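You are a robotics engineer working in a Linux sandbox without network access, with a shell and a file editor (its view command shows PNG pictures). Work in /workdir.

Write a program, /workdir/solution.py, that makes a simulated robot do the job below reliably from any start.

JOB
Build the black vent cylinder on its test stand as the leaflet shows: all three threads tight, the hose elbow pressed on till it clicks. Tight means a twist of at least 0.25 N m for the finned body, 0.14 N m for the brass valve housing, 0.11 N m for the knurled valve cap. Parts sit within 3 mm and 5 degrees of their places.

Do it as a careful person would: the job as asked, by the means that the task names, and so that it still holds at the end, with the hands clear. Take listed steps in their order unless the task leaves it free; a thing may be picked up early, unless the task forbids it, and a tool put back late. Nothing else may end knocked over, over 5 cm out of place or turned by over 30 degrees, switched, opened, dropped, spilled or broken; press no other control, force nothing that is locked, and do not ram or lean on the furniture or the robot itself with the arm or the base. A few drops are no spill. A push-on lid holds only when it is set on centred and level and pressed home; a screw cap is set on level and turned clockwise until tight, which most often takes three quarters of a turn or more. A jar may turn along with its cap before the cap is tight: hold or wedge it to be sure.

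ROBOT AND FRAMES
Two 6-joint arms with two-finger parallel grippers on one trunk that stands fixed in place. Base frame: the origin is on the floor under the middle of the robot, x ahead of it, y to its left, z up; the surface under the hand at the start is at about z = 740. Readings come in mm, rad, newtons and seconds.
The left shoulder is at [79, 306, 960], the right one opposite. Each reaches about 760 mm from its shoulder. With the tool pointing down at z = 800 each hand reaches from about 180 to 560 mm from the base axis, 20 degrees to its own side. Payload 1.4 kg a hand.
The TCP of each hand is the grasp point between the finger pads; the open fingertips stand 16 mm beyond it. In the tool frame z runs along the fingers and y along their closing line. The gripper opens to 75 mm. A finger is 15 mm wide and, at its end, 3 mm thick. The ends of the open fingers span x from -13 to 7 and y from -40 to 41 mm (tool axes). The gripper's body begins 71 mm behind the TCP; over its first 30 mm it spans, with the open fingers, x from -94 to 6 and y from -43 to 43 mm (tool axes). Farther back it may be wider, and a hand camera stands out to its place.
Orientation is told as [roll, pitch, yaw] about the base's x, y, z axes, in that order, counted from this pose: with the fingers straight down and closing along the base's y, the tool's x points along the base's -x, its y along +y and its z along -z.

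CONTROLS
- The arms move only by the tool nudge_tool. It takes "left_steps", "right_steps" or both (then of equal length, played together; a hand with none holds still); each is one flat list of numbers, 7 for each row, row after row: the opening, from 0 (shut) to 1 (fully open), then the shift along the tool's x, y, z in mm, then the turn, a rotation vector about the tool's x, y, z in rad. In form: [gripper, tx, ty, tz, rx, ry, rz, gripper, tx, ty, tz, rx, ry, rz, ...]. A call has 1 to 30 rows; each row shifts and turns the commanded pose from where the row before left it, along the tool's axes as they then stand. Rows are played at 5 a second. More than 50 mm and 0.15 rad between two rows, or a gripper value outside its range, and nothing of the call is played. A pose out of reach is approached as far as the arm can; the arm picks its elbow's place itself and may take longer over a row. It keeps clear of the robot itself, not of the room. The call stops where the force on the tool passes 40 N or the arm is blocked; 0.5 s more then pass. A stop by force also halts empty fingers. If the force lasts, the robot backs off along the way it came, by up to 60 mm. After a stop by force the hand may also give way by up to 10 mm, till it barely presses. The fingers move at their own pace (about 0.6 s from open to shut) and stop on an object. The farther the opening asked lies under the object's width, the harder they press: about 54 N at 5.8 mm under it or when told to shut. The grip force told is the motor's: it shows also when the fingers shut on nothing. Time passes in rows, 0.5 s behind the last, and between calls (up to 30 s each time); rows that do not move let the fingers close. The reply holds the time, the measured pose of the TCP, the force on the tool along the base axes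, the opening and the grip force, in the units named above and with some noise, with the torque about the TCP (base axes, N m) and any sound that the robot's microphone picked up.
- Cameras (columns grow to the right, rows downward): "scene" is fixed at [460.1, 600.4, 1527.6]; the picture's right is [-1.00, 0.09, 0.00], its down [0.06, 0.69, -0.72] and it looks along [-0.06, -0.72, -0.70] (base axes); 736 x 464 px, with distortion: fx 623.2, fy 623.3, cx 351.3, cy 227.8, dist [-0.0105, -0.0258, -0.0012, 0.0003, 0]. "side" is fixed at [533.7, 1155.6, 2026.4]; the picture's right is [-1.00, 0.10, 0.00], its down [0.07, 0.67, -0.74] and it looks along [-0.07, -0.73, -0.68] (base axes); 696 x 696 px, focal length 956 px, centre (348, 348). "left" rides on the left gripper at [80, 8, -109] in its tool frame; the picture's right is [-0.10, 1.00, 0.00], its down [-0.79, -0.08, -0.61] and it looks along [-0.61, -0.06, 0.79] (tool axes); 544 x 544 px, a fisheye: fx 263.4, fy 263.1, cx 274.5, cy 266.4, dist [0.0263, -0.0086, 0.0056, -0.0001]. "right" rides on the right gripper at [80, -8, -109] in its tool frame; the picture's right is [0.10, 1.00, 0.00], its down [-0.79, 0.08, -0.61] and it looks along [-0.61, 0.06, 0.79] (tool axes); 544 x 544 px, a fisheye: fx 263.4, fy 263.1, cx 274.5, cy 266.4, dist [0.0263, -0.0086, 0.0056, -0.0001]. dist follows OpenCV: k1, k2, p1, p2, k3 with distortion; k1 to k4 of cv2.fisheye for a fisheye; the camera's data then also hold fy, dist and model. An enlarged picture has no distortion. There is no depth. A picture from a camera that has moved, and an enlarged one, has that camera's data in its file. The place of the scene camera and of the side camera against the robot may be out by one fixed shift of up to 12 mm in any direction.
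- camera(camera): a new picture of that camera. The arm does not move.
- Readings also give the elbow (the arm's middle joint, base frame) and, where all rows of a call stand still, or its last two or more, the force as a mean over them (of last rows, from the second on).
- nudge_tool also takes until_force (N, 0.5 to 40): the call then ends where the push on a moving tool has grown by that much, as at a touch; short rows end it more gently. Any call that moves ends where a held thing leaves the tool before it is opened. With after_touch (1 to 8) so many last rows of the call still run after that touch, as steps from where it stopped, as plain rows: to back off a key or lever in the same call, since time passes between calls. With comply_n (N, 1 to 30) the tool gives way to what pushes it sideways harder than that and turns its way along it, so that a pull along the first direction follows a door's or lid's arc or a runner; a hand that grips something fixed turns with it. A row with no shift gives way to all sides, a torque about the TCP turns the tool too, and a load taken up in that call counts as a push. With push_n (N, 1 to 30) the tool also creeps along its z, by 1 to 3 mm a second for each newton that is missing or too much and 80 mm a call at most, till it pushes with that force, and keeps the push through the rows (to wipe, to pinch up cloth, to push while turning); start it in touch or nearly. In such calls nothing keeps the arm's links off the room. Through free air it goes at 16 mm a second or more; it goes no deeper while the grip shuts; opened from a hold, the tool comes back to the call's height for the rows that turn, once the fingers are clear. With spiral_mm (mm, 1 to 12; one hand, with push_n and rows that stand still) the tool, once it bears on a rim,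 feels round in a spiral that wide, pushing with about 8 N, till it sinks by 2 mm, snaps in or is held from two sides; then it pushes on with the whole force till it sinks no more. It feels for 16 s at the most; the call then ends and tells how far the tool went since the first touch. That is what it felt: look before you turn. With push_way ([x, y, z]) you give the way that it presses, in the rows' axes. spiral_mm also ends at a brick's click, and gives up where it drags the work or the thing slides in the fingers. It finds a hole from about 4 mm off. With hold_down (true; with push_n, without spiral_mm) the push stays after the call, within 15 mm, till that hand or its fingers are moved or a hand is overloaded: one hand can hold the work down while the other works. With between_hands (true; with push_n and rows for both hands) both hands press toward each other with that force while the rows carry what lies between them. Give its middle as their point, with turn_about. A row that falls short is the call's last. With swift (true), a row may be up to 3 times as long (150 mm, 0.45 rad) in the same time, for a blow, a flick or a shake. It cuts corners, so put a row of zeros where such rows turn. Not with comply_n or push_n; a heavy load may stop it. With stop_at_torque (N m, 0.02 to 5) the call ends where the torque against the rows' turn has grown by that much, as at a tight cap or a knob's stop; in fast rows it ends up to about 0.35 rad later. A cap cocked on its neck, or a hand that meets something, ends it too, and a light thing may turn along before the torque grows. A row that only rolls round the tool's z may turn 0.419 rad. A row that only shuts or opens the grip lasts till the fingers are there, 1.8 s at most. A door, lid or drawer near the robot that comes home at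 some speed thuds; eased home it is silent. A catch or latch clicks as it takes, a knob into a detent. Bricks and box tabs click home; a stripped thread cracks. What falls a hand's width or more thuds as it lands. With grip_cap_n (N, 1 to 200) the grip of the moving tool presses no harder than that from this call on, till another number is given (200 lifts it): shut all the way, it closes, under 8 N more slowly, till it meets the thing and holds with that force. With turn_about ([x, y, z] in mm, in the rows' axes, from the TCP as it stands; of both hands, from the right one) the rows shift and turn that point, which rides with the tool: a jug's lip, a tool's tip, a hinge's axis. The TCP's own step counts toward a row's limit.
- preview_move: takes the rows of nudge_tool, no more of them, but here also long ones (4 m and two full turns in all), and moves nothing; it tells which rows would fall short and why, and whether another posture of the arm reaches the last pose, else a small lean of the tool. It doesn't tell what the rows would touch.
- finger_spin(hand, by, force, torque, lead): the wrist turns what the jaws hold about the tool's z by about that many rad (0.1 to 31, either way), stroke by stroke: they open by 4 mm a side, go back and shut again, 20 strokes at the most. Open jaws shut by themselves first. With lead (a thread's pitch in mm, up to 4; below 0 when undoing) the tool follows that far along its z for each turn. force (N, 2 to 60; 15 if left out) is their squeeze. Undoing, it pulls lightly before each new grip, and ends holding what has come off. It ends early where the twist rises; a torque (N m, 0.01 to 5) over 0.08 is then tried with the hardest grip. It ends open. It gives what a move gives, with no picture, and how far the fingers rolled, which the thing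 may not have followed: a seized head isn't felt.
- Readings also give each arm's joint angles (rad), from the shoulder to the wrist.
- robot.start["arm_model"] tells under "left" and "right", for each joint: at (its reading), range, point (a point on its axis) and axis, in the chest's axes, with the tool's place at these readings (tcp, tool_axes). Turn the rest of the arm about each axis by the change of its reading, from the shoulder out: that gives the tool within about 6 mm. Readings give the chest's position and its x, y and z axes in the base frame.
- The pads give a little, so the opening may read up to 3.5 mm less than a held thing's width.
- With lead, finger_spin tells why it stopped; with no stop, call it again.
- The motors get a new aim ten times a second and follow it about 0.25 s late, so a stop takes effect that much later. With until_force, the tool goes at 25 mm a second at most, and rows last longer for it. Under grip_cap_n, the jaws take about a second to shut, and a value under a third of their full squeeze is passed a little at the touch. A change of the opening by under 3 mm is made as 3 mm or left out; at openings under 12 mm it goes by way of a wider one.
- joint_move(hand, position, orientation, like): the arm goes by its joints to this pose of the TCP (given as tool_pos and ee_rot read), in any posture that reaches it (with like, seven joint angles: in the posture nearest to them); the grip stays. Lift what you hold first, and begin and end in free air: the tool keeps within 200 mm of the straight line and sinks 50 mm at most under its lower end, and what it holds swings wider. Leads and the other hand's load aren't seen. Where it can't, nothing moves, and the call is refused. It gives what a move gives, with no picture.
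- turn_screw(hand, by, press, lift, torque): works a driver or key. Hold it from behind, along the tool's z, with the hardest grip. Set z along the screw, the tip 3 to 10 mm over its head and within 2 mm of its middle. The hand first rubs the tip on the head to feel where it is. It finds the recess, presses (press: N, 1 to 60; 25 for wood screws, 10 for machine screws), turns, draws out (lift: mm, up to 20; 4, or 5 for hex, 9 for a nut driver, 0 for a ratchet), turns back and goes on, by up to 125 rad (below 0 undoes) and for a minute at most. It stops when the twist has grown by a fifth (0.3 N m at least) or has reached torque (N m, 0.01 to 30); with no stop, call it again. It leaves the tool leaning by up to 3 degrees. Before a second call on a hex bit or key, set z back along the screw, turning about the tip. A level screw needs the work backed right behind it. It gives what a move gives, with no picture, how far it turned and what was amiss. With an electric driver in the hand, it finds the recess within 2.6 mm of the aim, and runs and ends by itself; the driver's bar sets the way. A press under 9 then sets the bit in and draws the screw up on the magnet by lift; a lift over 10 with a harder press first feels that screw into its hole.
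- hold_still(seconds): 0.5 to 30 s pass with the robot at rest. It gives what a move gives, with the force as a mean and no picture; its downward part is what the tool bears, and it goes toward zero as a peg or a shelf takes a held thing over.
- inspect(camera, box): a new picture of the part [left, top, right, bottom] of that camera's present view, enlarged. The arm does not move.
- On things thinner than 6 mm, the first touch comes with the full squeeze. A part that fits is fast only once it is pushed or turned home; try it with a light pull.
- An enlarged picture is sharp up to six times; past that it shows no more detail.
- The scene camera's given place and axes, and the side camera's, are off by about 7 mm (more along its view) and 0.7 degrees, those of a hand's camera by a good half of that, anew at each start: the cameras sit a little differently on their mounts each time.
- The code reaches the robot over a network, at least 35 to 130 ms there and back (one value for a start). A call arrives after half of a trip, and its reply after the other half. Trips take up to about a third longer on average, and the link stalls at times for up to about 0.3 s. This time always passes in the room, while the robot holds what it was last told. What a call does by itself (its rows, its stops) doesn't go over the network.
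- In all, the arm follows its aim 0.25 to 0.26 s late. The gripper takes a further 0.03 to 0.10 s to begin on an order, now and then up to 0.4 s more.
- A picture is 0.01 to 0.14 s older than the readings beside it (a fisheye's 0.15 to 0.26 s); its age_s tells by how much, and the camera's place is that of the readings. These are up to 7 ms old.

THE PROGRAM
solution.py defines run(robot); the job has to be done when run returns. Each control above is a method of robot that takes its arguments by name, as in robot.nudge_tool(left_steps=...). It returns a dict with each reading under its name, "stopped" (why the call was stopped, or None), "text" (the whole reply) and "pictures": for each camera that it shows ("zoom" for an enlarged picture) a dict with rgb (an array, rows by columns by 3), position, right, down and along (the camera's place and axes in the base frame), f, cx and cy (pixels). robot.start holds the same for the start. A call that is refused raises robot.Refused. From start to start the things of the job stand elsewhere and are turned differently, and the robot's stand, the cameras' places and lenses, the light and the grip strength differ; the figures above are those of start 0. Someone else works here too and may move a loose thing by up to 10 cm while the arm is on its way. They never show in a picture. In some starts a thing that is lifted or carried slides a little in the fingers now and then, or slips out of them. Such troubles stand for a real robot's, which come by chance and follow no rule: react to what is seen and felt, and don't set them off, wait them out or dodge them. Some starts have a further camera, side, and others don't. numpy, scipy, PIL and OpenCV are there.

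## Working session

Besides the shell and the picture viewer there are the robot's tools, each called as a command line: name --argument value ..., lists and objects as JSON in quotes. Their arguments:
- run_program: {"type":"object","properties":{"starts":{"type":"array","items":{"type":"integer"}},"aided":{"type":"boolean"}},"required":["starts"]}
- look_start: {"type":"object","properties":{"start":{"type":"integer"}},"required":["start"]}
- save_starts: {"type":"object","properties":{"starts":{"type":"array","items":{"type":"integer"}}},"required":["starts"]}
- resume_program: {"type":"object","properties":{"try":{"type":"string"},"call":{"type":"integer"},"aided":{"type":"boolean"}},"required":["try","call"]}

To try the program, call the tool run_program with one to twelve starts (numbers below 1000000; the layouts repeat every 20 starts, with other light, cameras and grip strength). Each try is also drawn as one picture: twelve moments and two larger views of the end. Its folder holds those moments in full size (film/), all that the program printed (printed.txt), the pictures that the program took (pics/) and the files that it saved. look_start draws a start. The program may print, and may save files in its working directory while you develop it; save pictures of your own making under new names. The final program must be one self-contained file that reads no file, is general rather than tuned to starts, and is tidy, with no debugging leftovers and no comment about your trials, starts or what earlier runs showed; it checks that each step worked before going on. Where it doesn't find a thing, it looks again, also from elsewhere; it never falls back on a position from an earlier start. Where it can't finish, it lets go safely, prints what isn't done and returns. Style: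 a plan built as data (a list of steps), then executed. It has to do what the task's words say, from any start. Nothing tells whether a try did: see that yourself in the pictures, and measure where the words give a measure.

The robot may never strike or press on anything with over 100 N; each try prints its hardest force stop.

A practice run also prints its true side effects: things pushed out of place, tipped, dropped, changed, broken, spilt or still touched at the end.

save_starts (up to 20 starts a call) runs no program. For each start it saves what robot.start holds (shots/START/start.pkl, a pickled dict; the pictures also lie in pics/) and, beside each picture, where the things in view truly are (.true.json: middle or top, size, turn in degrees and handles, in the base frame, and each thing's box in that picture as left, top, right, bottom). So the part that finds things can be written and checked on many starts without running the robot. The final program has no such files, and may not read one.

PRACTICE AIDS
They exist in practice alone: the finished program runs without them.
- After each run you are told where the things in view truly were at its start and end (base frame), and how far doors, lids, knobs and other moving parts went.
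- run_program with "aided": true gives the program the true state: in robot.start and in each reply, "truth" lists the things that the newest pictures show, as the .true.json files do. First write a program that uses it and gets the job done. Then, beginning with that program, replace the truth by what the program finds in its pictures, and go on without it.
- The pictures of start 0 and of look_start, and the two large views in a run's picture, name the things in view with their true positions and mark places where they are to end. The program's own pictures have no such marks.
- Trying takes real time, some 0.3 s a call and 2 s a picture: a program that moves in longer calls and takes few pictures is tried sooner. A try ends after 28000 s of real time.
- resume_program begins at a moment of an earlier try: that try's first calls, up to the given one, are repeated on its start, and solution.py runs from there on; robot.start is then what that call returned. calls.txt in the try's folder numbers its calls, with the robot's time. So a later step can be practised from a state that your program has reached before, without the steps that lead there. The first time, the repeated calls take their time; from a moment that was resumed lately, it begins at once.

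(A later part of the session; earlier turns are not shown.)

```bash
cd /workdir; cat src/p7_skills.py src/p8_handling.py
```

```text
# ------------------------------------------------------------------------------------------------------- survey

LOOKOUTS = [(.1, 260, .55), (.7, 240, .5), (-.45, 280, .6), (.2, 400, .7), (.3, 240, .3)]
EXERCISES = [(330, 960, 0, .25), (340, 940, .9, .3), (380, 950, -.9, .4), (450, 950, 0, .9), (260, 930, .3, .1)]


def lookout(arm, outward, reach, lean, inward=0.):
    yaw = arm.side * outward
    return hand_pose(arm.base.place() + reach * heading(yaw) + 85 * UP, yaw - arm.side * inward, lean)


def park(cell, station=LOOKOUTS[0]):
    homes = {arm: lookout(arm, *station) for arm in cell.arms}
    for arm in sorted(cell.arms, key=lambda arm: not arm.route(arm.solve(homes[arm]), 22)):
        if np.linalg.norm(homes[arm] - arm.goal) > 15:
            arm.travel(homes[arm])


def locate(cell, *names):
    """Finds the things that are not known, from one pair of lookouts after another."""
    for station, least in zip(LOOKOUTS + LOOKOUTS[:1], (.68, .64, .6, .56, .52, 0)):
        missing = [cell.things[name] for name in names if not cell.things[name].known]
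        if not missing:
            return
        park(cell, station)
        for thing in missing:
            fallen = cell.bounds is not None or station != LOOKOUTS[0]
            cell.find(thing, TILES, thing.kind.postures(fallen), least)
    for name in names:
        if not cell.things[name].known:
            raise Trouble(f"the {name} is nowhere to be seen")


def exercise(arm):
    """Looks at the nearest things in several postures. Tells whether they showed where they were expected."""
    cell, home, results = arm.cell, arm.goal, []
    marks = sorted(cell.others(cell.things["leaflet"]), key=lambda thing: arm.reach(thing.place()))[:4]
    facing = np.clip(arm.side * np.mean([arm.facing(thing.place()) for thing in marks]), -.7, .5) * arm.side
    for reach, height, turn, lean in EXERCISES:
        place = arm.base.place() * FLAT + reach * heading(facing - .2 * turn) + UP * height
        arm.travel(hand_pose(place, facing + turn, lean))
        results += [cell.sight(thing, arm.camera) for thing in marks]
    arm.travel(home)
    return sum(map(bool, results)) > 4 + 4 * results.count(0)


def calibrate(cell):
    """Learns where the hands and the cameras truly are."""
    for _ in range(3):
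        for frame in cell.kalman.frames:
            frame.loosen(frame.spread / 3)
        for thing in cell.others():
            thing.loosen(4 * ON_TABLE)
            thing.unsettle(.03)
            cell.look(thing)
        if all([exercise(arm) for arm in cell.arms]):
            return


def barb_way(cell):
    """The way in which the leaflet has the barb point: to the right of one who faces the stand's label."""
    stand, evidence = cell.stand, 0
    for side, camera in itertools.product((-1, 1), cell.cameras):
        face = np.array([[(x, 49.7 * side, z) for x in np.linspace(-28, 28, 80)] for z in (8, 9, 10, 11)])
        squareness = side * unit(apply(inv(stand.pose()), camera.place()) - face[0, 40])[1]
        points = apply(inv(camera.pose()) @ stand.pose(), face)
        pixels = camera.lens.project(points[0])
        if squareness > .2 and camera.lens.inside(pixels).all() and not cell.screens(camera, points[0], stand):
            cell.rest()
            view = cell.zoom(camera, pixels, 15)
            grey = view.sample(view.project(points), .7).mean(2)
            print_contrast = np.median(np.abs(grey[:, 2:] - grey[:, :-2])) / grey.mean()
            evidence += side * squareness * np.clip(print_contrast / .03 - 1, -1, 1)
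    cell.label_hint = cell.label_hint / 2 - evidence * stand.pose()[:3, 0]
    return stand.pose()[:3, 0] * (1 if stand.pose()[:3, 0] @ cell.label_hint > 0 else -1)


def survey(cell):
    locate(cell, "washer", "board", "stand", "body", "sleeve")
    leaflet = cell.things["leaflet"]
    cell.find(leaflet, [tile for tile in TILES if tile[0] > 700],
              [spun(pose(), spin - TURN / 4) for spin in leaflet.kind.spins(1.1)])
    calibrate(cell)
    locate(cell, "cap", "housing", "elbow", "poppet", "spring")
    barb_way(cell)
    cell.fixtures.append(Block(cell.things["washer"].pose(), 26, 28, at=-UP * KINDS["washer"].lift))
    outlines = np.vstack([apply(thing.pose(), thing.kind.shape.points) for thing in cell.others()])
    cell.bounds = ConvexHull(outlines[:, :2]).equations


def take_stock(cell):
    """Makes sure of where the stand and the loose parts are, since someone may have moved one."""
    park(cell)
    for thing in [cell.stand, *cell.loose()]:
        thing.loosen(ON_TABLE)
        results = []
        for camera in sorted(cell.cameras, key=lambda camera: np.linalg.norm(camera.place() - thing.place())):
            if not any(results):
                results.append(cell.sight(thing, camera))
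        thing.known = any(results) or 0 not in results
    locate(cell, *(name for name, kind in KINDS.items() if kind.hold))


# -------------------------------------------------------------------------------------- taking and setting down

HOVER = 25.


@dataclass
class Grasp:
    arm: Arm
    hold: Hold
    T: np.ndarray    # the hand's pose in the thing's frame


def grasps(kind, T):
    """Yields (effort, hold, hand poses in the thing's frame) for each lean at which a thing at T may be taken."""
    holds = [hold for hold in (kind.hold, kind.across) if hold]
    if upright(T) or kind.height < kind.radius:
        for hold, lean in itertools.product(holds, np.r_[.1:.6:.1, .6:1.02:.05]):
            low = max(hold.low, TABLE - 1 - T[2, 3])
            yield (abs(lean - .3) + lean * (low - hold.low) + .4 * (hold is kind.across), hold,
                   [grasp_pose(hold.centre * FLAT + UP * low, yaw, lean) for yaw in hold.yaws])
        return
    pinch, floor = apply(T, holds[-1].centre), max(apply(T, kind.shape.points)[:, 2].min(), TABLE) - .5
    for lean, skew, end in itertools.product(np.r_[-.6:.6:.2, .6:1.02:.1], (-.3, -.15, 0, .15, .3), (0, TURN / 2)):
        G = grasp_pose(pinch * FLAT + UP * floor, bearing(T[:3, 2]) + end + skew, lean)
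        yield abs(lean + .2) + 6 * abs(skew), holds[-1], [inv(T) @ raised(G, max((pinch - apply(G, PINCH))[2], 0))]


def best_spin(arm, thing, grasp, places, spins):
    """(effort, spin) for the turn about its axis in which a thing is best brought to places in that grasp."""
    cell = arm.cell
    stack = [block for part in cell.stack for block in part.kind.blocks(raised(part.pose(), -22))]
    gap = arm.clearance(cell.blocks(thing, *cell.stack) + stack, thing.hold.opening, dip=15)
    return min((arm.effort(gap, *(spun(T, spin) @ grasp for T in places)), spin) for spin in spins)


def best_grasp(arms, thing, T, places=(), spins=(0,), shifts=()):
    """The grasp that best suits a thing at T, at places and at shifts; None if there is none."""
    options = []
    shifts = [shift + UP * rise for shift in (0, *shifts) for rise in (0, thing.kind.headroom + HOVER)]
    blocks = [block for block in arms[0].cell.blocks(thing) if block.distance(T[:3, 3]) > 2]
    for arm, (toll, hold, choices) in itertools.product(arms, grasps(thing.kind, T)):
        gap = arm.clearance(blocks, hold.opening, dip=15)
        efforts = np.array([toll + 6 * abs((T @ G)[2, 1]) + arm.effort(gap, *(pose(at) @ T @ G for at in shifts))
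                            for G in choices])
        for k in np.argsort(efforts)[:1 if len(spins) > 1 else None]:
            if np.isfinite(efforts[k]):
                options.append((efforts[k] + best_spin(arm, thing, choices[k], places, spins)[0],
                                Grasp(arm, hold, choices[k])))
    effort, grasp = min(options, key=lambda option: option[0], default=(np.inf, None))
    return grasp if np.isfinite(effort) else None


def close_on(thing, grasp):
    """Comes down round a thing and shuts the fingers on it."""
    arm, hold, cell = grasp.arm, grasp.hold, grasp.arm.cell
    arm.grip(hold.opening)
    arm.travel(raised(thing.pose() @ grasp.T, thing.kind.headroom + HOVER))
    arm.retreat = arm.goal
    for height, tolerance in ((thing.kind.headroom + 8, 2.5), (4, 2.), (0, 1.)):
        thing.loosen(.5 * ON_TABLE)
        if not cell.sight(thing, arm.camera) and cell.look(thing) == 0:
            thing.known = False
            raise Trouble(f"the {thing.name} is no longer where it was")
        arm.settle(raised(thing.pose() @ grasp.T, height), tolerance)
    arm.grip(0, hold.squeeze)
    if not hold.fits(arm.width):
        thing.known = False
        raise Trouble(f"the fingers missed the {thing.name}")


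def follow_load(arm):
    """Looks how the held thing sits in the fingers by now. Tells whether it showed."""
    thing = arm.held
    if not thing.hold.fits(arm.width):
        raise Trouble(f"the {thing.name} has left the fingers")
    for slide in (1, 4, 10):
        saved = arm.cell.kalman.save()
        pivot = np.r_[np.cross((0, 1, 0), thing.T[:3, 3] - PINCH), 0, 1, 0]
        thing.loosen(slide * np.array([.3, .03, .4, .002, 0, .002]), slide * .008 * pivot)
        thing.unsettle(.02 * slide)
        seen = arm.cell.look(thing)
        if seen != 0:
            return seen
        arm.cell.kalman.restore(saved)
    return 0


def pick(thing, grasp):
    close_on(thing, grasp)
    arm, thing.hold, thing.taken_from = grasp.arm, grasp.hold, thing.pose()
    doubt, T = 1 if upright(thing.pose()) else 3, inv(arm.hand.pose()) @ thing.pose()
    R = rot(np.cross(T[:3, 2], unit(T[:3, 2] * (1, 0, 1)))) @ T[:3, :3]
    centred = pose(apply(T, thing.hold.centre) * (1, 0, 1) - R @ thing.hold.centre, R)
    thing.put(arm.hand, centred, doubt * np.array([1, .25, 1, .006, .015, .006]), spin=.12)
    arm.held = thing
    arm.glide(raised(arm.goal, 45))
    arm.retreat = None
    follow_load(arm)


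def let_go(arm, parent, T, spread):
    """Leaves the held thing at T in a parent frame and lifts the hand off it."""
    thing = arm.held
    arm.follow([arm.solve(arm.goal)], force=-UP * thing.kind.weight)
    arm.held = None
    arm.grip(thing.hold.opening)
    thing.put(parent, T, spread, spin=.1)
    arm.glide(raised(arm.goal, thing.kind.headroom + HOVER))
    arm.retreat = None


def tip_lift(thing):
    """How far the fingertips reach below the foot of a held thing."""
    return max(0, -apply(inv(thing.T), FINGERTIP)[:, 2].min())


def set_down(arm, T, spins):
    cell, thing = arm.cell, arm.held
    lift = tip_lift(thing)
    T = spun(T, best_spin(arm, thing, inv(thing.T), [raised(T, lift), raised(T, 45)], spins)[1])
    arm.travel(raised(T, 45) @ inv(thing.T))
    arm.retreat = arm.goal
    for height in (20, 5):
        follow_load(arm)
        arm.settle(raised(T, lift + height) @ inv(thing.T), 1.5)
    arm.glide(raised(T, lift - 3) @ inv(thing.T), pace=3)
    let_go(arm, None, T, (3, 3, 0, 0, 0, 0 if upright(T) else .2))
    cell.look(thing)


def on_table(cell, points, margin):
    """Which points lie among the things as they were found, where the table is sure to be."""
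    return (points[:, :2] @ cell.bounds[:, :2].T + cell.bounds[:, 2]).max(1) < margin


def free_places(cell, thing, T, avoid, arms):
    """Poses like T for a thing on the table, the best first: away from other things and from the points to avoid."""
    kind = thing.kind
    spots = np.array([(x, y, TABLE) for x in range(220, 660, 20) for y in range(-560, 561, 20)])
    spots = spots[on_table(cell, spots, 20)]
    room = np.min([block.distance(spots + 10 * UP) for block in cell.blocks(thing)]
                  + [cdist(spots, avoid).min(1) - 85 - .3 * kind.height], 0)
    room -= kind.extent if upright(T) else np.hypot(kind.extent, kind.height / 2)
    stretch = np.max([np.abs(arm.reach(spots) - 380) for arm in arms], 0)
    chosen = []
    for k in np.argsort(np.maximum(stretch, 70) - 3 * np.minimum(room, 50) - .3 * np.minimum(room, 120)):
        if room[k] > 12 and len(chosen) < 6 and all(np.linalg.norm(spots[k] - spot) > 60 for spot in chosen):
            chosen.append(spots[k])
    foot = apply(T, UP * kind.height / 2) * FLAT + UP * apply(T, kind.shape.points)[:, 2].min()
    return [pose(spot - foot) @ T for spot in chosen]


def put_back(arm):
    """Sets the held thing on a free place of the table: upright if the grasp allows, or else as it was taken."""
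    cell, thing = arm.cell, arm.held
    ways = [(np.eye(4), ALL_ROUND), *((swung(thing.taken_from, np.zeros(3), turn), [0]) for turn in ALL_ROUND[::3])]
    for posture, spins in ways:
        for T in free_places(cell, thing, posture, [cell.stand.place()], [arm]):
            if np.isfinite(best_spin(arm, thing, inv(thing.T), [raised(T, tip_lift(thing)), raised(T, 45)], spins)[0]):
                return set_down(arm, T, spins)
    raise Trouble(f"there is no place for the {thing.name}")


def set_aside(cell, thing, avoid, arms, suits=None):
    """Puts a thing on a free place of the table; suits, if given, tells which of its poses there would do."""
    turns, spins = (ALL_ROUND[::4], [0]) if suits or not upright(thing.pose()) else ([0], ALL_ROUND)
    for place, turn in itertools.product(free_places(cell, thing, thing.pose(), avoid, arms), turns):
        T = swung(place, apply(place, UP * thing.kind.height / 2), turn)
        if not suits or suits(T):
            grasp = best_grasp(cell.arms, thing, thing.pose(), [raised(T, thing.kind.lift / 3), raised(T, 45)], spins)
            if grasp:
                pick(thing, grasp)
                set_down(grasp.arm, T, spins)
                return take_stock(cell)
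    raise Trouble(f"no hand can move the {thing.name}")


def fetch(cell, thing, places, spins):
    """Picks a thing up so that it can be brought to the places, with a new grip on the way if need be."""
    def suits(T):
        return best_grasp(cell.arms, thing, T, places, spins)

    if not suits(thing.pose()):
        for other in sorted(cell.loose(), key=lambda other: np.linalg.norm(other.place() - thing.place()))[1:3]:
            if np.linalg.norm(other.place() - thing.place()) < 140 and not best_grasp(cell.arms, thing, thing.pose()):
                set_aside(cell, other, [cell.stand.place(), thing.place()], [cell.nearest_arm(other)])
    if not suits(thing.pose()):
        set_aside(cell, thing, [cell.stand.place()], cell.arms, suits)
    grasp = suits(thing.pose())
    if not grasp:
        raise Trouble(f"no hand can bring the {thing.name} to the stand")
    pick(thing, grasp)
    return grasp.arm


# ---------------------------------------------------------------------------------------------- siting the stand

def site_costs(cell, points):
    """How badly each point would serve as the place of the stand, for one hand that turns and one that holds."""
    fixed = cell.blocks(cell.stand, *(thing for thing in cell.loose() if not thing.kind.lift))
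    costs = []
    for turner in cell.arms:
        near, far = turner.reach(points), turner.other.reach(points)
        back = unit((turner.other.base.place() - points) * FLAT)
        room = np.max([np.min([block.distance(points + 155 * back @ rot(UP * turn) + 22 * UP) for block in fixed], 0)
                       for turn in (-.4, 0, .4)], 0)
        excess = [1.5 * (near - 420), 9 * (near - 500), 2 * (330 - near), far - 560, 9 * (far - 650), 2 * (460 - far),
                  8 * (45 - room)]
        costs.append(np.maximum(excess, 0).sum(0))
    return np.min(costs, 0)


def way_to_site(cell):
    """The way along which to slide the stand to a good place, and the parts that stand in that way."""
    start = cell.stand.place()
    shifts = np.array([(x, y, 0) for x in range(-400, 201, 10) for y in range(-400, 401, 10)])
    shifts = shifts[on_table(cell, start + shifts, 5)]
    origin = np.abs(shifts).sum(1).argmin()
    pairs = KDTree(shifts).query_pairs(15, output_type="ndarray")
    a, b = np.vstack([pairs, pairs[:, ::-1]]).T
    weights = .4 * np.linalg.norm(shifts[a] - shifts[b], axis=1) + 50 * (a == origin)
    footprint, zones = Block(raised(cell.stand.pose(), -200), 700, 0, (60, 50)), {}
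    for thing in cell.others(cell.stand):
        points = apply(thing.pose(), thing.kind.shape.points[::len(thing.kind.shape.points) // 70])
        gaps = footprint.distance(points - shifts[:, None]).min(1)
        margin = 13 + .3 * min(thing.kind.height, 130)
        zone = zones[thing] = gaps < min(margin, gaps[origin] - 1)
        movable = thing in cell.loose() and not thing.kind.lift
        weights += (110 if movable else 1e5) * (zone[b] & ~zone[a]) + np.clip(margin + 10 - gaps[b], 0, 10) / 10
    lengths, before = dijkstra(csr_matrix((weights, (a, b)), 2 * [len(shifts)]), indices=origin,
                               return_predecessors=True)
    way = [np.argmin(lengths + site_costs(cell, start + shifts))]
    while way[0] != origin:
        way.insert(0, before[way[0]])
    return start + shifts[way], [thing for thing, zone in zones.items() if zone[way].any()]


def slide_stand(cell, way):
    """Draws the stand along by its pipe, bearing part of its weight."""
    stand = cell.stand
    grasp = best_grasp(cell.arms, stand, stand.pose(), shifts=way[::-4] - way[0])
    if not grasp and len(way) > 4:
        return slide_stand(cell, way[:len(way) * 2 // 3])
    if not grasp:
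        raise Trouble("no hand can take hold of the stand")
    arm = grasp.arm
    close_on(stand, grasp)
    grip, anchor, pull = arm.goal, apply(arm.hand.pose(), PINCH), 3.
    for lift in (2.5, 5, 7.5):
        arm.glide(grip, force=lift * UP)
    for point in way[::-2][::-1]:
        for _ in range(12):
            direction = unit((point - stand.place()) * FLAT + 1e-9)
            arm.glide(pose(point - way[0]) @ grip, pace=7, force=8 * UP + pull * direction)
            shift = (apply(arm.hand.pose(), PINCH) - anchor) * FLAT
            stand.T, anchor = pose(shift) @ stand.T, anchor + shift
            stand.loosen((2, 2, 0, 0, 0, .02))
            lag = (point - stand.place()) @ direction
            pull = np.clip(pull + .12 * lag, 0, 16)
            arm.retreat = raised(arm.hand.pose(), stand.kind.headroom + HOVER)
            if lag < 8:
                break
        else:
            raise Trouble("the stand does not slide")
    arm.withdraw()


def site_stand(cell):
    for _ in range(10):
        take_stock(cell)
        way, blockers = way_to_site(cell)
        if len(way) < 3:
            return
        for thing in sorted(blockers, key=lambda thing: -thing.kind.height):
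            set_aside(cell, thing, way, [cell.nearest_arm(thing)])
        if not blockers:
            slide_stand(cell, way)
    raise Trouble("the stand does not come to a good place")
```

```bash
cd /workdir; cat src/p9_build.py; cat dev/debug.py; cat dev/lg.sh dev/finds.sh dev/build.sh dev/ed.py
```

```text
# ----------------------------------------------------------------------------------------------------- building

def take_watch(arm, point):
    """Brings the idle hand's camera near a point."""
    gap, yaw = arm.clearance(arm.cell.blocks(), WIDEST), arm.facing(point)
    for back, up, aside in itertools.product((130, 170, 220), (50, 100, 150), (0, .35)):
        T = hand_pose(point - back * heading(yaw - arm.side * aside) + up * UP, yaw, .75)
        if gap(arm.solve(T)) > 30 and arm.route(arm.solve(T), 22):
            arm.grip(WIDEST)
            return arm.travel(T)


def check_stack(cell, part):
    """Looks at a part of the stack or, if that does not show, at the others."""
    if not cell.look(part) and not any(cell.look(thing) for thing in cell.stack[::-1]):
        raise Trouble("the stand is no longer where it was")


class Mating:
    """A held part on its way down the axis of the part that guides it."""

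    def __init__(self, arm, guide, spin):
        self.arm, self.part, self.guide, self.spin = arm, arm.held, guide, spin

    def aim(self, height):
        return spun(self.guide.pose(), self.spin) @ pose(UP * height) @ inv(self.part.T)

    def offset(self):
        return apply(inv(self.guide.pose()), self.part.place())

    def watch(self):
        check_stack(self.arm.cell, self.guide)
        follow_load(self.arm)

    def line_up(self, height):
        for _ in range(4):
            self.arm.settle(self.aim(height), .8)
            self.watch()
            if np.linalg.norm(twist_to(self.arm.goal, self.aim(height)) * (1, 1, .5, 30, 30, 0)) < .7:
                return

    def press(self, depth, force):
        """Goes down by depth from where the part is, keeping it on the axis."""
        height = self.offset()[2]
        self.arm.trim(self.aim(height), .5)
        self.arm.glide(self.aim(height - depth), pace=3, force=-UP * force)
        return height - self.offset()[2]

    def wiggle(self, force):
        T = self.arm.goal
        path = [pose(2.5 * np.sin(a / 4) * heading(a)) @ T for a in np.linspace(0, 2 * TURN, 16)]
        self.arm.go([self.arm.solve(T) for T in path], -UP * force)

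    def sink(self, entry, release, firmest):
        """Lets the part down, feeling its way. Tells whether it got as deep as release."""
        force, wiggles = 0., 0
        while self.offset()[2] > release:
            height = self.offset()[2]
            if self.press(np.clip(min(entry - height, height - release), 2.5, 8), force) > .8:
                force = max(force - 1, 0)
            elif force < firmest:
                force += firmest / 3
            elif wiggles == 2:
                return False
            else:
                self.wiggle(force)
                self.watch()
                wiggles += 1
            if self.offset()[2] <= release:
                self.arm.cell.stir()
                self.watch()
        return True

    def turn(self, angle):
        spins, height, path = self.spin - np.linspace(0, angle, 10), self.offset()[2], []
        for self.spin in spins:
            path.append(self.arm.solve(self.aim(height)))
        self.arm.follow(path, -UP * (3 + self.part.kind.weight), stop_at_torque=.3)


def seated(cell, part, lowest, highest):
    """Looks whether a part sits on the axis of its guide, between two heights."""
    cell.stir()
    cell.look(part.parent)
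    for doubt in (1, 5):
        part.loosen(doubt * np.array([.2, .2, 1.2, .01, .01, 0]))
        seen = cell.look(part)
        if seen != 0:
            x, y, z = part.T[:3, 3]
            return np.hypot(x, y) < 2.5 and lowest < z < highest and part.T[2, 2] > np.cos(.08)
    part.known = False
    return False


def in_place(cell, part, guide, rest):
    """Whether a part sits on its guide already, because it fell there or was left there."""
    T = inv(guide.pose()) @ part.pose()
    if np.linalg.norm(T[:3, 3] - UP * rest) > 9 or not upright(T):
        return False
    part.put(guide, T, (.5, .5, 1, .02, .02, 0), spin=.2)
    return seated(cell, part, rest - 8, rest + 2)


def mount(cell, part, guide, stops, release, rest, firmest=3., turn=0.):
    """Lets a part down the axis of a guide. Heights are those of its foot over the guide's foot.

    It is lined up over each of the stops and let go at release, from where it comes to rest.
    """
    part, guide = cell.things[part], cell.things[guide]
    if part in cell.stack:
        cell.stack.remove(part)
    take_stock(cell)
    if in_place(cell, part, guide, rest):
        return cell.stack.append(part)
    locate(cell, part.name)
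    top, spins = stops[0] + HOVER, ALL_ROUND
    if part.kind.period == TURN:
        spins = [bearing(guide.pose()[:3, :3].T @ barb_way(cell))]
    places = [guide.pose() @ spun(pose(UP * z), -a) for z, a in ((top, 0), (release, 0), (release, turn))]
    arm = fetch(cell, part, places, spins)
    mating, part.seat = Mating(arm, guide, best_spin(arm, part, inv(part.T), places, spins)[1]), (guide, rest)
    arm.travel(mating.aim(top))
    arm.retreat, cell.heard = arm.goal, ""
    take_watch(arm.other, apply(guide.pose(), UP * stops[0]))
    mating.watch()
    for _ in range(3):
        for height in (stops[0] + 7, *stops):
            mating.line_up(height + 3)
        if mating.sink(stops[-1], release, firmest):
            break
    else:
        raise Trouble(f"the {part.name} does not go onto the {guide.name}")
    if turn:
        mating.turn(turn)
    let_go(arm, guide, spun(pose(UP * rest), mating.spin), (.3, .3, 1, .01, .01, 0))
    if not seated(cell, part, rest - 8, rest + 2):
        raise Trouble(f"the {part.name} does not sit in its place")
    cell.stack.append(part)


def press_home(cell, part):
    """Presses on a part, harder and harder, till it clicks. The nearer arm does it, being the stiffer."""
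    part = cell.things[part]
    park(cell)
    grasp = best_grasp([cell.nearest_arm(part)], part, part.pose()) or best_grasp(cell.arms, part, part.pose())
    if not grasp:
        raise Trouble(f"no hand can get at the {part.name}")
    close_on(part, grasp)
    arm, grip = grasp.arm, grasp.arm.goal
    for force in (5, 10, 14, 17, 20, 22, 24, 26, 28, 31, 34):
        if "snap" in cell.heard or arm.follow([arm.solve(grip)], -UP * force):
            break
    arm.follow(3 * [arm.solve(grip)])
    arm.withdraw()
    if "snap" not in cell.heard:
        raise Trouble(f"the {part.name} did not click")


BRACE_HEIGHTS = {"sleeve": 39, "body": 24}


def brace_pose(part, yaw, back=0.):
    """The hand lying nearly level round a part of the stack, or drawn back from there."""
    return hand_pose(apply(part.pose(), UP * BRACE_HEIGHTS[part.name]) - (2 + back) * heading(yaw) + UP * back * .8, yaw, 1.21)


def stroke_pose(part, hold, yaw, lean):
    return grasp_pose(apply(part.pose(), UP * hold.low), yaw, lean)


def plan_strokes(cell, part, hold, braced):
    """The arm that turns, its lean, the yaws between which it can swing, and the yaw of the hand that holds."""
    options, blocks = [], cell.blocks(*cell.stack)
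    for turner in cell.arms:
        holder = turner.other
        gap = holder.clearance(blocks, WIDEST, dip=15)
        effort, yaw = min((holder.effort(gap, *(brace_pose(braced, yaw, back) for back in (0, 30, 60))), yaw)
                          for yaw in holder.facing(part.place()) + np.linspace(-.9, .9, 13))
        if np.isinf(effort):
            continue
        gap = turner.clearance(blocks, hold.opening, beside=holder.solve(brace_pose(braced, yaw)))
        yaws = turner.facing(part.place()) + np.linspace(-1.6, 1.6, 17)
        for lean in np.arange(.1, .75, .07):
            free = [turner.effort(gap, *(raised(stroke_pose(part, hold, a, lean), z) for z in (-4, 3))) < 3 for a in yaws]
            for is_free, run in itertools.groupby(zip(free, yaws), key=lambda entry: entry[0]):
                span = [a for _, a in run]
                middle = raised(stroke_pose(part, hold, np.mean(span), lean), 45)
                if is_free and len(span) > 3 and turner.effort(gap, middle) < 3:
                    options.append((effort + 2 * abs(lean - .2) - np.ptp(span), turner, lean, span[0], span[-1], yaw))
    if not options:
        raise Trouble(f"the two hands cannot get at the {part.name}")
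    return min(options, key=lambda option: option[0])[1:]


class Wrench:
    """A hand that turns a part of the stack stroke by stroke and feels the twist."""

    def __init__(self, arm, part, hold, lean, last, first):
        self.arm, self.part, self.hold, self.lean, self.last, self.first = arm, part, hold, lean, last, first
        self.yaw, self.twists = (first + last) / 2, [.06]

    def aim(self, yaw, height=0.):
        return raised(stroke_pose(self.part, self.hold, yaw, self.lean), height)

    def twist(self):
        """The twist last felt, beyond that of the free run."""
        return self.twists[-1] - np.percentile(self.twists, 40)

    def arrive(self):
        arm = self.arm
        arm.grip(self.hold.opening)
        arm.travel(self.aim(self.yaw, 45))
        arm.retreat = arm.goal
        arm.cell.stir()
        check_stack(arm.cell, self.part)
        arm.settle(self.aim(self.yaw, 30), 2.5)
        arm.glide(self.aim(self.yaw, 1))

    def swing(self, yaw, pace, height=0., force=0., **options):
        yaws = np.linspace(self.yaw, yaw, int(abs(yaw - self.yaw) / pace) + 2)[1:]
        self.arm.follow([self.arm.solve(self.aim(a, height)) for a in yaws], -UP * force, **options)
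        self.yaw = yaw + wrap(bearing(self.arm.goal[:3, 1]) - TURN / 4 - yaw)
        if self.arm.fell_short:
            self.shorten()

    def shorten(self):
        """Gives up the end of the stroke at which the arm has fallen short."""
        self.arm.grip(self.hold.opening)
        if self.first - self.yaw < self.yaw - self.last:
            self.first = min(self.first, self.yaw) - .2
        else:
            self.last = max(self.last, self.yaw) + .2
        if self.first - self.last < .5:
            raise Trouble("the hand has no room to swing")

    def regrip(self):
        arm, hold = self.arm, self.hold
        arm.grip(hold.opening)
        while True:
            leads = (self.first + .15 - hold.yaws - bearing(self.part.pose()[:3, 0])) % TURN - .15
            self.swing(max(self.first - leads.min().clip(0), self.last + .2), .14, 1)
            if not arm.fell_short:
                break
        arm.cell.stir()
        self.part.unsettle(.2)
        arm.cell.look(self.part, [arm.camera])
        arm.settle(self.aim(self.yaw), 1.5)
        arm.grip(0)

    def turn(self, angle, pitch):
        """Turns the part clockwise by up to that angle, with a new grip if need be. Tells how far it went."""
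        if self.arm.opening or self.yaw < self.last + .05:
            self.regrip()
            angle = min(angle, .2)
        if not self.hold.fits(self.arm.width):
            raise Trouble(f"the fingers have no hold on the {self.part.name}")
        start = self.yaw
        self.swing(max(start - angle, self.last), .12, force=2., stop_at_torque=.6)
        self.part.T = raised(spun(self.part.T, self.yaw - start), pitch * (self.yaw - start) / TURN)
        self.twists.append(self.arm.moment[2])
        return start - self.yaw

    def leave(self):
        self.swing(self.yaw + self.twist() / 10, .1)
        self.arm.grip(self.hold.opening)
        self.swing((self.first + self.last) / 2, .14, 2)
        self.arm.withdraw()


def brace(arm, part, yaw):
    arm.grip(WIDEST)
    arm.travel(brace_pose(part, yaw, 60))
    arm.retreat = arm.goal
    check_stack(arm.cell, part)
    for back in (45, 10, 0):
        arm.settle(brace_pose(part, yaw, back), 1.5)
    arm.grip(0)
    if not part.kind.hold.fits(arm.width):
        raise Trouble(f"the fingers missed the {part.name}")


def screw(cell, part, hold, braced, pitch, home, torque):
    """One hand holds the braced part while the other turns a part down to home, till it meets the torque."""
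    part, braced = cell.things[part], cell.things[braced]
    take_stock(cell)
    turner, lean, last, first, side = plan_strokes(cell, part, hold, braced)
    brace(turner.other, braced, side)
    wrench = Wrench(turner, part, hold, lean, last, first)
    wrench.arrive()
    to_go, strained = (part.T[2, 3] - home) / pitch * TURN, 0
    while wrench.twist() < torque and strained < .9:
        if to_go < -2.5 * TURN:
            raise Trouble(f"the {part.name} does not come tight")
        snug = wrench.twist() > .35 * torque
        turned = wrench.turn(.07 if snug else max(to_go - .7 * TURN, .3), pitch * (to_go > 0))
        to_go, strained = to_go - turned, (strained + turned) * snug
    wrench.leave()
    turner.other.withdraw()
    if not seated(cell, part, home - 1.5, home + 1.2):
        raise Trouble(f"the {part.name} is not screwed home")


# --------------------------------------------------------------------------------------------------------- plan

RETRIES = 5
BOSS = Hold(111.5, 34, FULL)
HEXAGON = Hold(13, 25.7, FULL, ALL_ROUND[::4])
KNURL = Hold(9, 26, FULL)

PLAN = [
    ("find the parts", [(survey, {})]),
    ("bring the stand within reach of both hands", [(site_stand, {})]),
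    ("slide the sleeve over the pipe", [
        (mount, dict(part="sleeve", guide="stand", stops=[60], release=22.5, rest=20, firmest=4.5))]),
    ("lay the washer over the stud", [
        (mount, dict(part="washer", guide="sleeve", stops=[72], release=69, rest=58))]),
    ("screw on the finned body", [
        (mount, dict(part="body", guide="sleeve", stops=[72], release=69, rest=68, firmest=6., turn=1.)),
        (screw, dict(part="body", hold=BOSS, braced="sleeve", pitch=2, home=62.3, torque=.5))]),
    ("screw in the brass housing", [
        (mount, dict(part="housing", guide="body", stops=[123], release=118, rest=117, turn=1.)),
        (screw, dict(part="housing", hold=HEXAGON, braced="body", pitch=1.25, home=113.5, torque=.35))]),
    ("drop in the poppet, head down", [
        (mount, dict(part="poppet", guide="housing", stops=[38], release=30, rest=24, firmest=1.5))]),
    ("set the spring over the poppet", [
        (mount, dict(part="spring", guide="poppet", stops=[26], release=12, rest=5, firmest=1.5))]),
    ("screw on the knurled cap", [
        (mount, dict(part="cap", guide="housing", stops=[52, 38], release=36.4, rest=35.5, turn=1.)),
        (screw, dict(part="cap", hold=KNURL, braced="body", pitch=1.25, home=32, torque=.28))]),
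    ("press on the hose elbow till it clicks", [
        (mount, dict(part="elbow", guide="cap", stops=[34], release=28.5, rest=27.5)),
        (press_home, dict(part="elbow"))]),
    ("clear the hands", [(park, {})]),
]


def recover(cell):
    """Frees both hands after a step has gone wrong."""
    cell.call("hold_still", seconds=1.5)
    for arm in sorted(cell.arms, key=lambda arm: -arm.goal[2, 3]):
        if arm.held and not arm.held.hold.fits(arm.width):
            arm.held.known, arm.held = False, None
        arm.withdraw()
    park(cell)
    for arm in cell.arms:
        if arm.held:
            put_back(arm)


def attempt(cell, title, moves):
    """Tells whether the moves went through."""
    cell.patience = PATIENCE
    try:
        for skill, arguments in moves:
            skill(cell, **arguments)
        return True
    except (Trouble, np.linalg.LinAlgError) as trouble:
        print(f"{title}: {trouble}")
        return False


def run(robot):
    cv2.setNumThreads(1)
    cell, recovery = Cell(robot), [(recover, {})]
    for number, (title, moves) in enumerate(PLAN):
        if not any(attempt(cell, title, lead + moves) for lead in [[], *RETRIES * [recovery]]):
            attempt(cell, "let go", recovery)
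            print("Not done: " + "; ".join(title for title, _ in PLAN[number:]))
            return
    print("The vent cylinder is built.")
import os,sys,time,pickle,traceback
os.environ['OMP_NUM_THREADS']=os.environ['OPENBLAS_NUM_THREADS']='1'
import main
from main import *
cv2.setNumThreads(1)
np.set_printoptions(precision=1,suppress=True,linewidth=200)
LOG=open('log.txt','w',buffering=1);S=dict(n=0,t=0,truth={},last=None)
def log(*a): print('%4d %5.0f'%(S['n'],S['t']),*a,file=LOG)
def wrapm(cls,name):
    def deco(f):
        old=getattr(cls,name);setattr(cls,name,lambda *a,**k:f(old,*a,**k))
    return deco
@wrapm(Cell,'call')
def _(old,self,control,**k):
    r=old(self,control,**k);S['n']+=1;S['t']=r.get('clock',S['t']);S['cell']=self
    if 'left_tool_pos' in r: S['r']=r
    S['now']={t['name'].split()[-1]:t for t in r.get('truth',[]) if 'yaw' in t};S['truth'].update(S['now'])
    h=[l for l in r['text'].splitlines() if l.startswith('heard')]
    if r.get('stopped') or h: log('   !',r.get('stopped'),h)
    return r
def true_place(t):
    return np.array([*t['centre'][:2],np.mean(t['foot_top_z'])])-8*heading(np.radians(t['yaw']))*t['name'].endswith('elbow')
@wrapm(main,'fit')
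def _(old,view,kind,M,spread,spins,screens):
    s=old(view,kind,M,spread,spins,screens);S['last']=(view,kind.shape,spun(M,s.spin),spread,0,0,screens,s);return s
@wrapm(Cell,'sight')
def _(old,self,thing,camera):
    S['last']=None;M0c=camera.T;self.rest();M0,H=self.bearing_on(thing,camera);C=H@self.kalman.P@H.T;ok=old(self,thing,camera)
    if S['last']:
        view,shape,M,spread,twist,scale,screens,s=S['last'];t=S['now'].get(thing.name)
        e=apply(thing.pose(),UP*thing.kind.height/2)-true_place(t) if t else ''
        if s.information is None: s.information=np.zeros((6,6))
        d=s.twist@np.linalg.solve(np.eye(6)+s.information@C,s.information@s.twist)
        log('    see %-7s %-5s %s q=%.2f sh=%.2f d2=%.0f w2=%.0f'%(thing.name,camera.name,'ok' if ok else 'NO',s.quality,s.share,d,s.twist@np.linalg.solve(spread,s.twist)),s.twist*[1,1,1,57,57,57],'err',e)
        S.setdefault('rec',[]).append(dict(n=S['n'],thing=thing.name,cam=camera.name,q={a.name:a.joints.q for a in self.arms},M=moved(M,s.twist),I=s.information,quality=s.quality,truth=t,ok=ok,T=thing.pose(),mount=S.setdefault('m'+camera.name,M0c)))
        px=view.trace(shape,moved(M,s.twist),screens)[1];p0=view.trace(shape,M,screens,-1e9)[1]
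        if len(px):
            A=np.vstack([px,p0]);c=(A.max(0)+A.min(0))/2;k=300/(np.ptp(A,axis=0).max()*1.2+20)
            im=cv2.warpAffine(np.uint8(np.clip(view.rgb[...,::-1]*(2 if view.rgb.dtype!=np.uint8 else 1),0,255)),np.c_[np.eye(2)*k,150-c*k],(300,300))
            for p in p0[::3]: cv2.circle(im,tuple(np.int32(((p-c)*k+150)*8)),4,(0,255,0),-1,cv2.LINE_AA,3)
            for p in px: cv2.circle(im,tuple(np.int32(((p-c)*k+150)*8)),4,(255,0,255),-1,cv2.LINE_AA,3)
            cv2.imwrite('s%04d_%s_%s_%s.jpg'%(S['n'],thing.name,camera.name,'ok' if ok else 'NO'),im)
    return ok
@wrapm(Cell,'find')
def _(old,self,thing,*a,**k):
    t0=time.process_time();old(self,thing,*a,**k);ok=thing.known;t=S['truth'].get(thing.name)
    log('FIND',thing.name,ok,thing.place(),thing.pose()[:3,2],'err',apply(thing.pose(),UP*thing.kind.height/2)-true_place(t) if t and ok else '?','cpu %.1f'%(time.process_time()-t0));return ok
@wrapm(Arm,'settle')
def _(old,self,T,*a,**k):
    n=S['n'];r=old(self,T,*a,**k);log('    settle',self.name,S['n']-n,twist_to(self.hand.pose(),T)*[1,1,1,57,57,57]);return r
def traced(name,cls=main,show=lambda *a,**k:'',after=lambda r,*a,**k:None):
    old=getattr(cls,name)
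    def f(*a,**k):
        s=show(*a,**k)
        if s is not None: log('>>',name,s)
        try: r=old(*a,**k)
        except Trouble as e:
            log('TROUBLE in',name,e);raise
        s=after(r,*a,**k)
        if s is not None: log('  <',name,*s)
        return r
    setattr(cls,name,f)
    for _,moves in main.PLAN: moves[:]=[(f if g is old else g,a) for g,a in moves]
def tilt(T): return np.degrees(T[:2,2])
def inhand(arm):
    t=arm.held;return t.T[:3,3],'lean %.1f roll %.1f'%(np.degrees(np.arctan2(-t.T[0,2],-t.T[2,2])),np.degrees(t.T[1,2])),'w',arm.width
for n in ('survey','site_stand','recover'): traced(n)
for n in ('mount','screw','press_home'): traced(n,show=lambda c,part,**k:part+' cpu %.0f'%time.process_time())
traced('pick',show=lambda t,g:None,after=lambda r,t,g:(*inhand(g.arm),'meant',inv(g.T)[:3,3]))
traced('close_on',show=lambda t,g:(g.arm.name,t.name,'lean %.2f r %.0f w %.0f'%(np.arccos(-g.T[2,2]),g.arm.reach(t.place()),g.hold.width)))
traced('set_down');traced('slide_stand',show=lambda c,w:(w[0],w[-1]),after=lambda r,c,w:(c.stand.place(),))
mst=lambda r,m,*a:(a,m.offset(),'tilt',tilt(inv(m.guide.pose())@m.part.pose()),'F',np.array(S['r'][m.arm.name+'_ft_force']))
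for n in ('press','wiggle','turn'): traced(n,Mating,lambda *a:None,mst)
traced('watch',Mating,lambda *a:None,lambda r,m:(*mst(r,m)[1:4],'guide',tilt(m.guide.pose()),'in hand',*inhand(m.arm)))
traced('turn',Wrench,lambda *a:None,lambda r,w,*x:('%.2f z %.2f tw %.2f Mz %.2f %.2f'%(r,w.part.T[2,3],w.twist(),w.arm.moment[2],w.arm.other.moment[2]),'w',w.arm.width,twist_to(w.arm.goal,w.arm.hand.pose())*[1,1,1,57,57,57]))
traced('regrip',Wrench,lambda *a:None,lambda r,w:(tilt(w.part.pose()),[(n[:2],S['truth'][n]['yaw'],S['truth'][n]['foot_top_z'][0]) for n in (w.part.name,w.part.parent.name)]))
traced('seated',show=lambda *a:None,after=lambda r,c,p,*x:(p.name,p.T[:3,3],tilt(p.T)))
traced('plan_strokes',show=lambda *a:None,after=lambda r,*a:(r[0].name,np.array(r[1:])))
@wrapm(Arm,'nudge')
def _(old,self,rows,**k):
    r=old(self,rows,**k)
    if 'stop_at_torque' in k: S['mz']=self.moment[2];S['w']=self.width
    if 'grip_cap_n' in k and rows[0]==0: log('    grip',self.name,self.width)
    return r

import copyreg
@wrapm(Cell,'__init__')
def _(old,self,robot):
    if not S.get('load'): old(self,robot)
    else:
        self.__dict__.clear();u=pickle.Unpickler(open(S['load'],'rb'));u.persistent_load=lambda k:self;self.__dict__.update(u.load());self.robot=robot
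        for t in self.things.values(): t.kind=KINDS[t.name]
def snapshot(cell,i):
    d={k:v for k,v in cell.__dict__.items() if k!='robot'};d['shots']={}
    p=pickle.Pickler(open('step%02d_%d.pkl'%(i,S['n']),'wb'));p.persistent_id=lambda o:1 if o is cell else None;p.dump(d)
def play(robot,load=None,last=99,attempts=None):
    first=0
    if load:
        import glob
        f=S['load']=glob.glob('/workdir/runs/'+load+'*')[0];first,S['n']=map(int,f.split('step')[-1][:-4].split('_'))
    def snap(i,f):
        def g(cell,**k):
            if i not in S.setdefault('snaps',[]): S['snaps'].append(i);snapshot(cell,i)
            return f(cell,**k)
        return g
    main.PLAN[:]=[(t,[(snap(i,f),a) for f,a in m]) for i,(t,m) in enumerate(main.PLAN)][first:last+1]
    if attempts: main.ATTEMPTS=attempts
    main.run(robot);print('cpu %.0f'%time.process_time())
import re
@wrapm(Cell,'call')
def _(old,self,control,**k):
    r=old(self,control,**k)
    for l in r['text'].splitlines():
        key=re.sub(r'[-0-9., \[\]]+','',l)
        if ' row ' in l and 'stopped' not in l: log('   !',l[:200])
        elif key not in S.setdefault('lines',set()):
            S['lines'].add(key)
            if S['n']>12 and ':' not in l[:22]: log('   TEXT',l[:300])
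    return r
@wrapm(Arm,'follow')
def _(old,self,path,*a,**k):
    r=old(self,path,*a,**k);d=twist_to(self.command,self.reading(S['r']))*[1,1,1,57,57,57]
    if np.abs(d[:3]).max()>9 or np.abs(d[3:]).max()>1.5: log('   OFF',self.name,d,'q',self.joints.q,'sag',np.int32(self.sag*1000),'F',np.array(S['r'][self.name+'_ft_force']))
    return r

traced('barb_way',show=lambda *a:None,after=lambda r,c:('%.0f'%np.degrees(bearing(r)),S['truth'].get('stand',{}).get('yaw')))
traced('suppose',Cell,lambda *a:None,lambda r,c,t,T,cam:(t.name,cam.name,T[:3,3],T[:3,2],'%.2f'%r))
traced('set_aside',show=lambda c,t,*a:t.name)
main.DBG=lambda *a:log('   DBG',*a)

traced('put_back');traced('in_place',show=lambda *a:None,after=lambda r,*a:(r,) if r else None)
traced('shorten',Wrench,lambda *a:None,lambda r,w:(np.array([w.last,w.yaw,w.first]),))
T0=time.time()
@wrapm(Cell,'call')
def _(old,self,control,**k):
    S['own']=S.get('own',0)+1
    if S['own']>S.get('cap',2400) or os.path.exists('/workdir/tmp/STOP'): raise RuntimeError('dev cap')
    return old(self,control,**k)
def chaos(drops):
    def drop(arm,phase):
        if arm.held and drops.get(arm.held.name)==phase:
            del drops[arm.held.name];log('DROP',arm.held.name,phase,arm.held.place());f=arm.held.hold.squeeze
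            arm.grip(arm.width+8);arm.grip(0,f);arm.cell.call('camera',camera='scene');t=S['now'].get(arm.held.name);log('   lies',t and (t['centre'],t['foot_top_z']))
            raise Trouble('dev drop')
    @wrapm(Arm,'travel')
    def _(old,self,T):
        drop(self,'lift')
        if self.held and drops.get(self.held.name)=='travel':
            c=self.route(self.solve(T),12)
            if c: self.go(list(np.linspace(c[0],(c[0]+c[1])/2,10)))
            drop(self,'travel')
        old(self,T);drop(self,'top')
    @wrapm(Mating,'sink')
    def _(old,self,*a):
        drop(self.arm,'lined');return old(self,*a)
# usage: lg.sh run from to [exclude-regex]
awk -v a=$2 -v b=$3 '$1>=a && $1<=b' /workdir/runs/$1/log.txt | grep -vE "${4:- see .* ok |settle|grip |OFF}" | sed -E 's/ +/ /g; s/np.float64//g; s/\[ /[/g; s/; the commanded.*//; s/([0-9]\.[0-9]{2})[0-9]+/\1/g' | cut -c1-170
cd /workdir; for d in runs/$1_*; do echo $d $(grep -v leaflet $d/log.txt | grep -c ' ok ') ok $(grep -v leaflet $d/log.txt | grep -c ' NO ') no d2 $(grep ' ok ' $d/log.txt | sed -E 's/.*d2=([0-9]+).*/\1/' | sort -n | tail -4); grep -E "FIND" $d/log.txt | sed -E 's/.*FIND (...)\w* (.)\w* .*err (.*) cpu.*/\1\2\3/; s/ +/ /g; s/\[ /[/; s/ -?0\.[0-9]? ?\]/]/' | tr '\n' ' '; echo; done
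cd /workdir; cat src/p*.py > dev/main.py
import glob
def sub(old,new,count=1):
    hits=[f for f in sorted(glob.glob('/workdir/src/p*.py')) if old in open(f).read()]
    n=sum(open(f).read().count(old) for f in hits)
    assert n>=1 and (count==0 or n==count),('matches',n,old[:70])
    for f in hits:
        s=open(f).read().replace(old,new);open(f,'w').write(s)
def cut(start,end,new):
    hits=[f for f in sorted(glob.glob('/workdir/src/p*.py')) if start in open(f).read()]
    assert len(hits)==1,(hits,start);s=open(hits[0]).read();assert s.count(start)==1,start;a=s.index(start);b=s.index(end,a+1) if end else len(s)
    open(hits[0],'w').write(s[:a]+new+s[b:])
```

```bash
cd /workdir; grep -nE "DROP|lies|TROUBLE|FIND|>> (mount|screw|recover)" runs/038_start112/log.txt | sed -E 's/ +/ /g' | cut -c1-170 | tail -50
```

```text
490: 522 344 DROP body lined [486.3 147.9 834.4]
492: 525 348 lies ([484.0, 144.0, 890.0], [828.0, 952.0])
493: 525 348 TROUBLE in mount dev drop
494: 525 348 >> recover 
525: 558 384 >> mount body cpu 55
610: 647 443 >> screw body cpu 62
725: 783 626 >> mount housing cpu 65
771: 842 677 DROP housing lined [488.6 146.8 947.9]
773: 845 681 lies ([484.0, 145.0, 958.0], [939.0, 977.0])
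774: 845 681 TROUBLE in mount dev drop
775: 845 681 >> recover 
776: 851 693 >> mount housing cpu 70
812: 936 694 FIND housing True [488.5 146.9 939.8] [-0. 0. 1.] err [5.5 1. 0.7] cpu 18.9
823: 944 694 >> screw housing cpu 90
968:1150 964 >> mount poppet cpu 95
1016:1209 1015 DROP poppet lined [488.2 146.9 977.2]
1018:1212 1019 lies ([483.0, 146.0, 972.0], [959.0, 985.0])
1019:1212 1019 TROUBLE in mount dev drop
1020:1212 1019 >> recover 
1021:1218 1032 >> mount poppet cpu 102
1067:1306 1033 FIND poppet True [488.5 147.1 959.8] [-0. 0. 1.] err [5.4 1.1 0.8] cpu 37.0
1077:1313 1033 >> mount spring cpu 140
1119:1364 1115 DROP spring lined [488.2 146.9 988.2]
1121:1367 1119 lies ([483.0, 146.0, 976.0], [964.0, 987.0])
1122:1367 1119 TROUBLE in mount dev drop
1123:1367 1119 >> recover 
1124:1373 1131 >> mount spring cpu 145
1225:1511 1132 FIND spring True [419.4 119.1 752.5] [ 0.9 -0.5 0. ] err [ -53.6 -32.6 -223. ] cpu 43.2
1246:1534 1204 TROUBLE in close_on the spring is no longer where it was
1247:1534 1204 TROUBLE in pick the spring is no longer where it was
1248:1534 1204 TROUBLE in set_aside the spring is no longer where it was
1249:1534 1204 TROUBLE in mount the spring is no longer where it was
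1250:1534 1204 >> recover 
1252:1539 1214 >> mount spring cpu 191
1277:1587 1215 FIND spring True [757.9 -89.5 748.9] [-0.2 1. 0. ] err [ 274.2 -225.1 -226.5] cpu 22.3
1279:1587 1215 TROUBLE in set_aside no hand can move the spring
1280:1587 1215 TROUBLE in mount no hand can move the spring
1281:1587 1215 >> recover 
1282:1588 1258 >> mount spring cpu 229
1288:1592 1258 TROUBLE in set_aside no hand can move the spring
1289:1592 1258 TROUBLE in mount no hand can move the spring
1290:1592 1258 >> recover 
1291:1593 1277 >> mount spring cpu 246
1297:1597 1277 TROUBLE in set_aside no hand can move the spring
1298:1597 1277 TROUBLE in mount no hand can move the spring
1299:1597 1277 >> recover 
1300:1598 1296 >> mount spring cpu 262
1306:1602 1296 TROUBLE in set_aside no hand can move the spring
1307:1602 1296 TROUBLE in mount no hand can move the spring
1308:1602 1296 >> recover 
```

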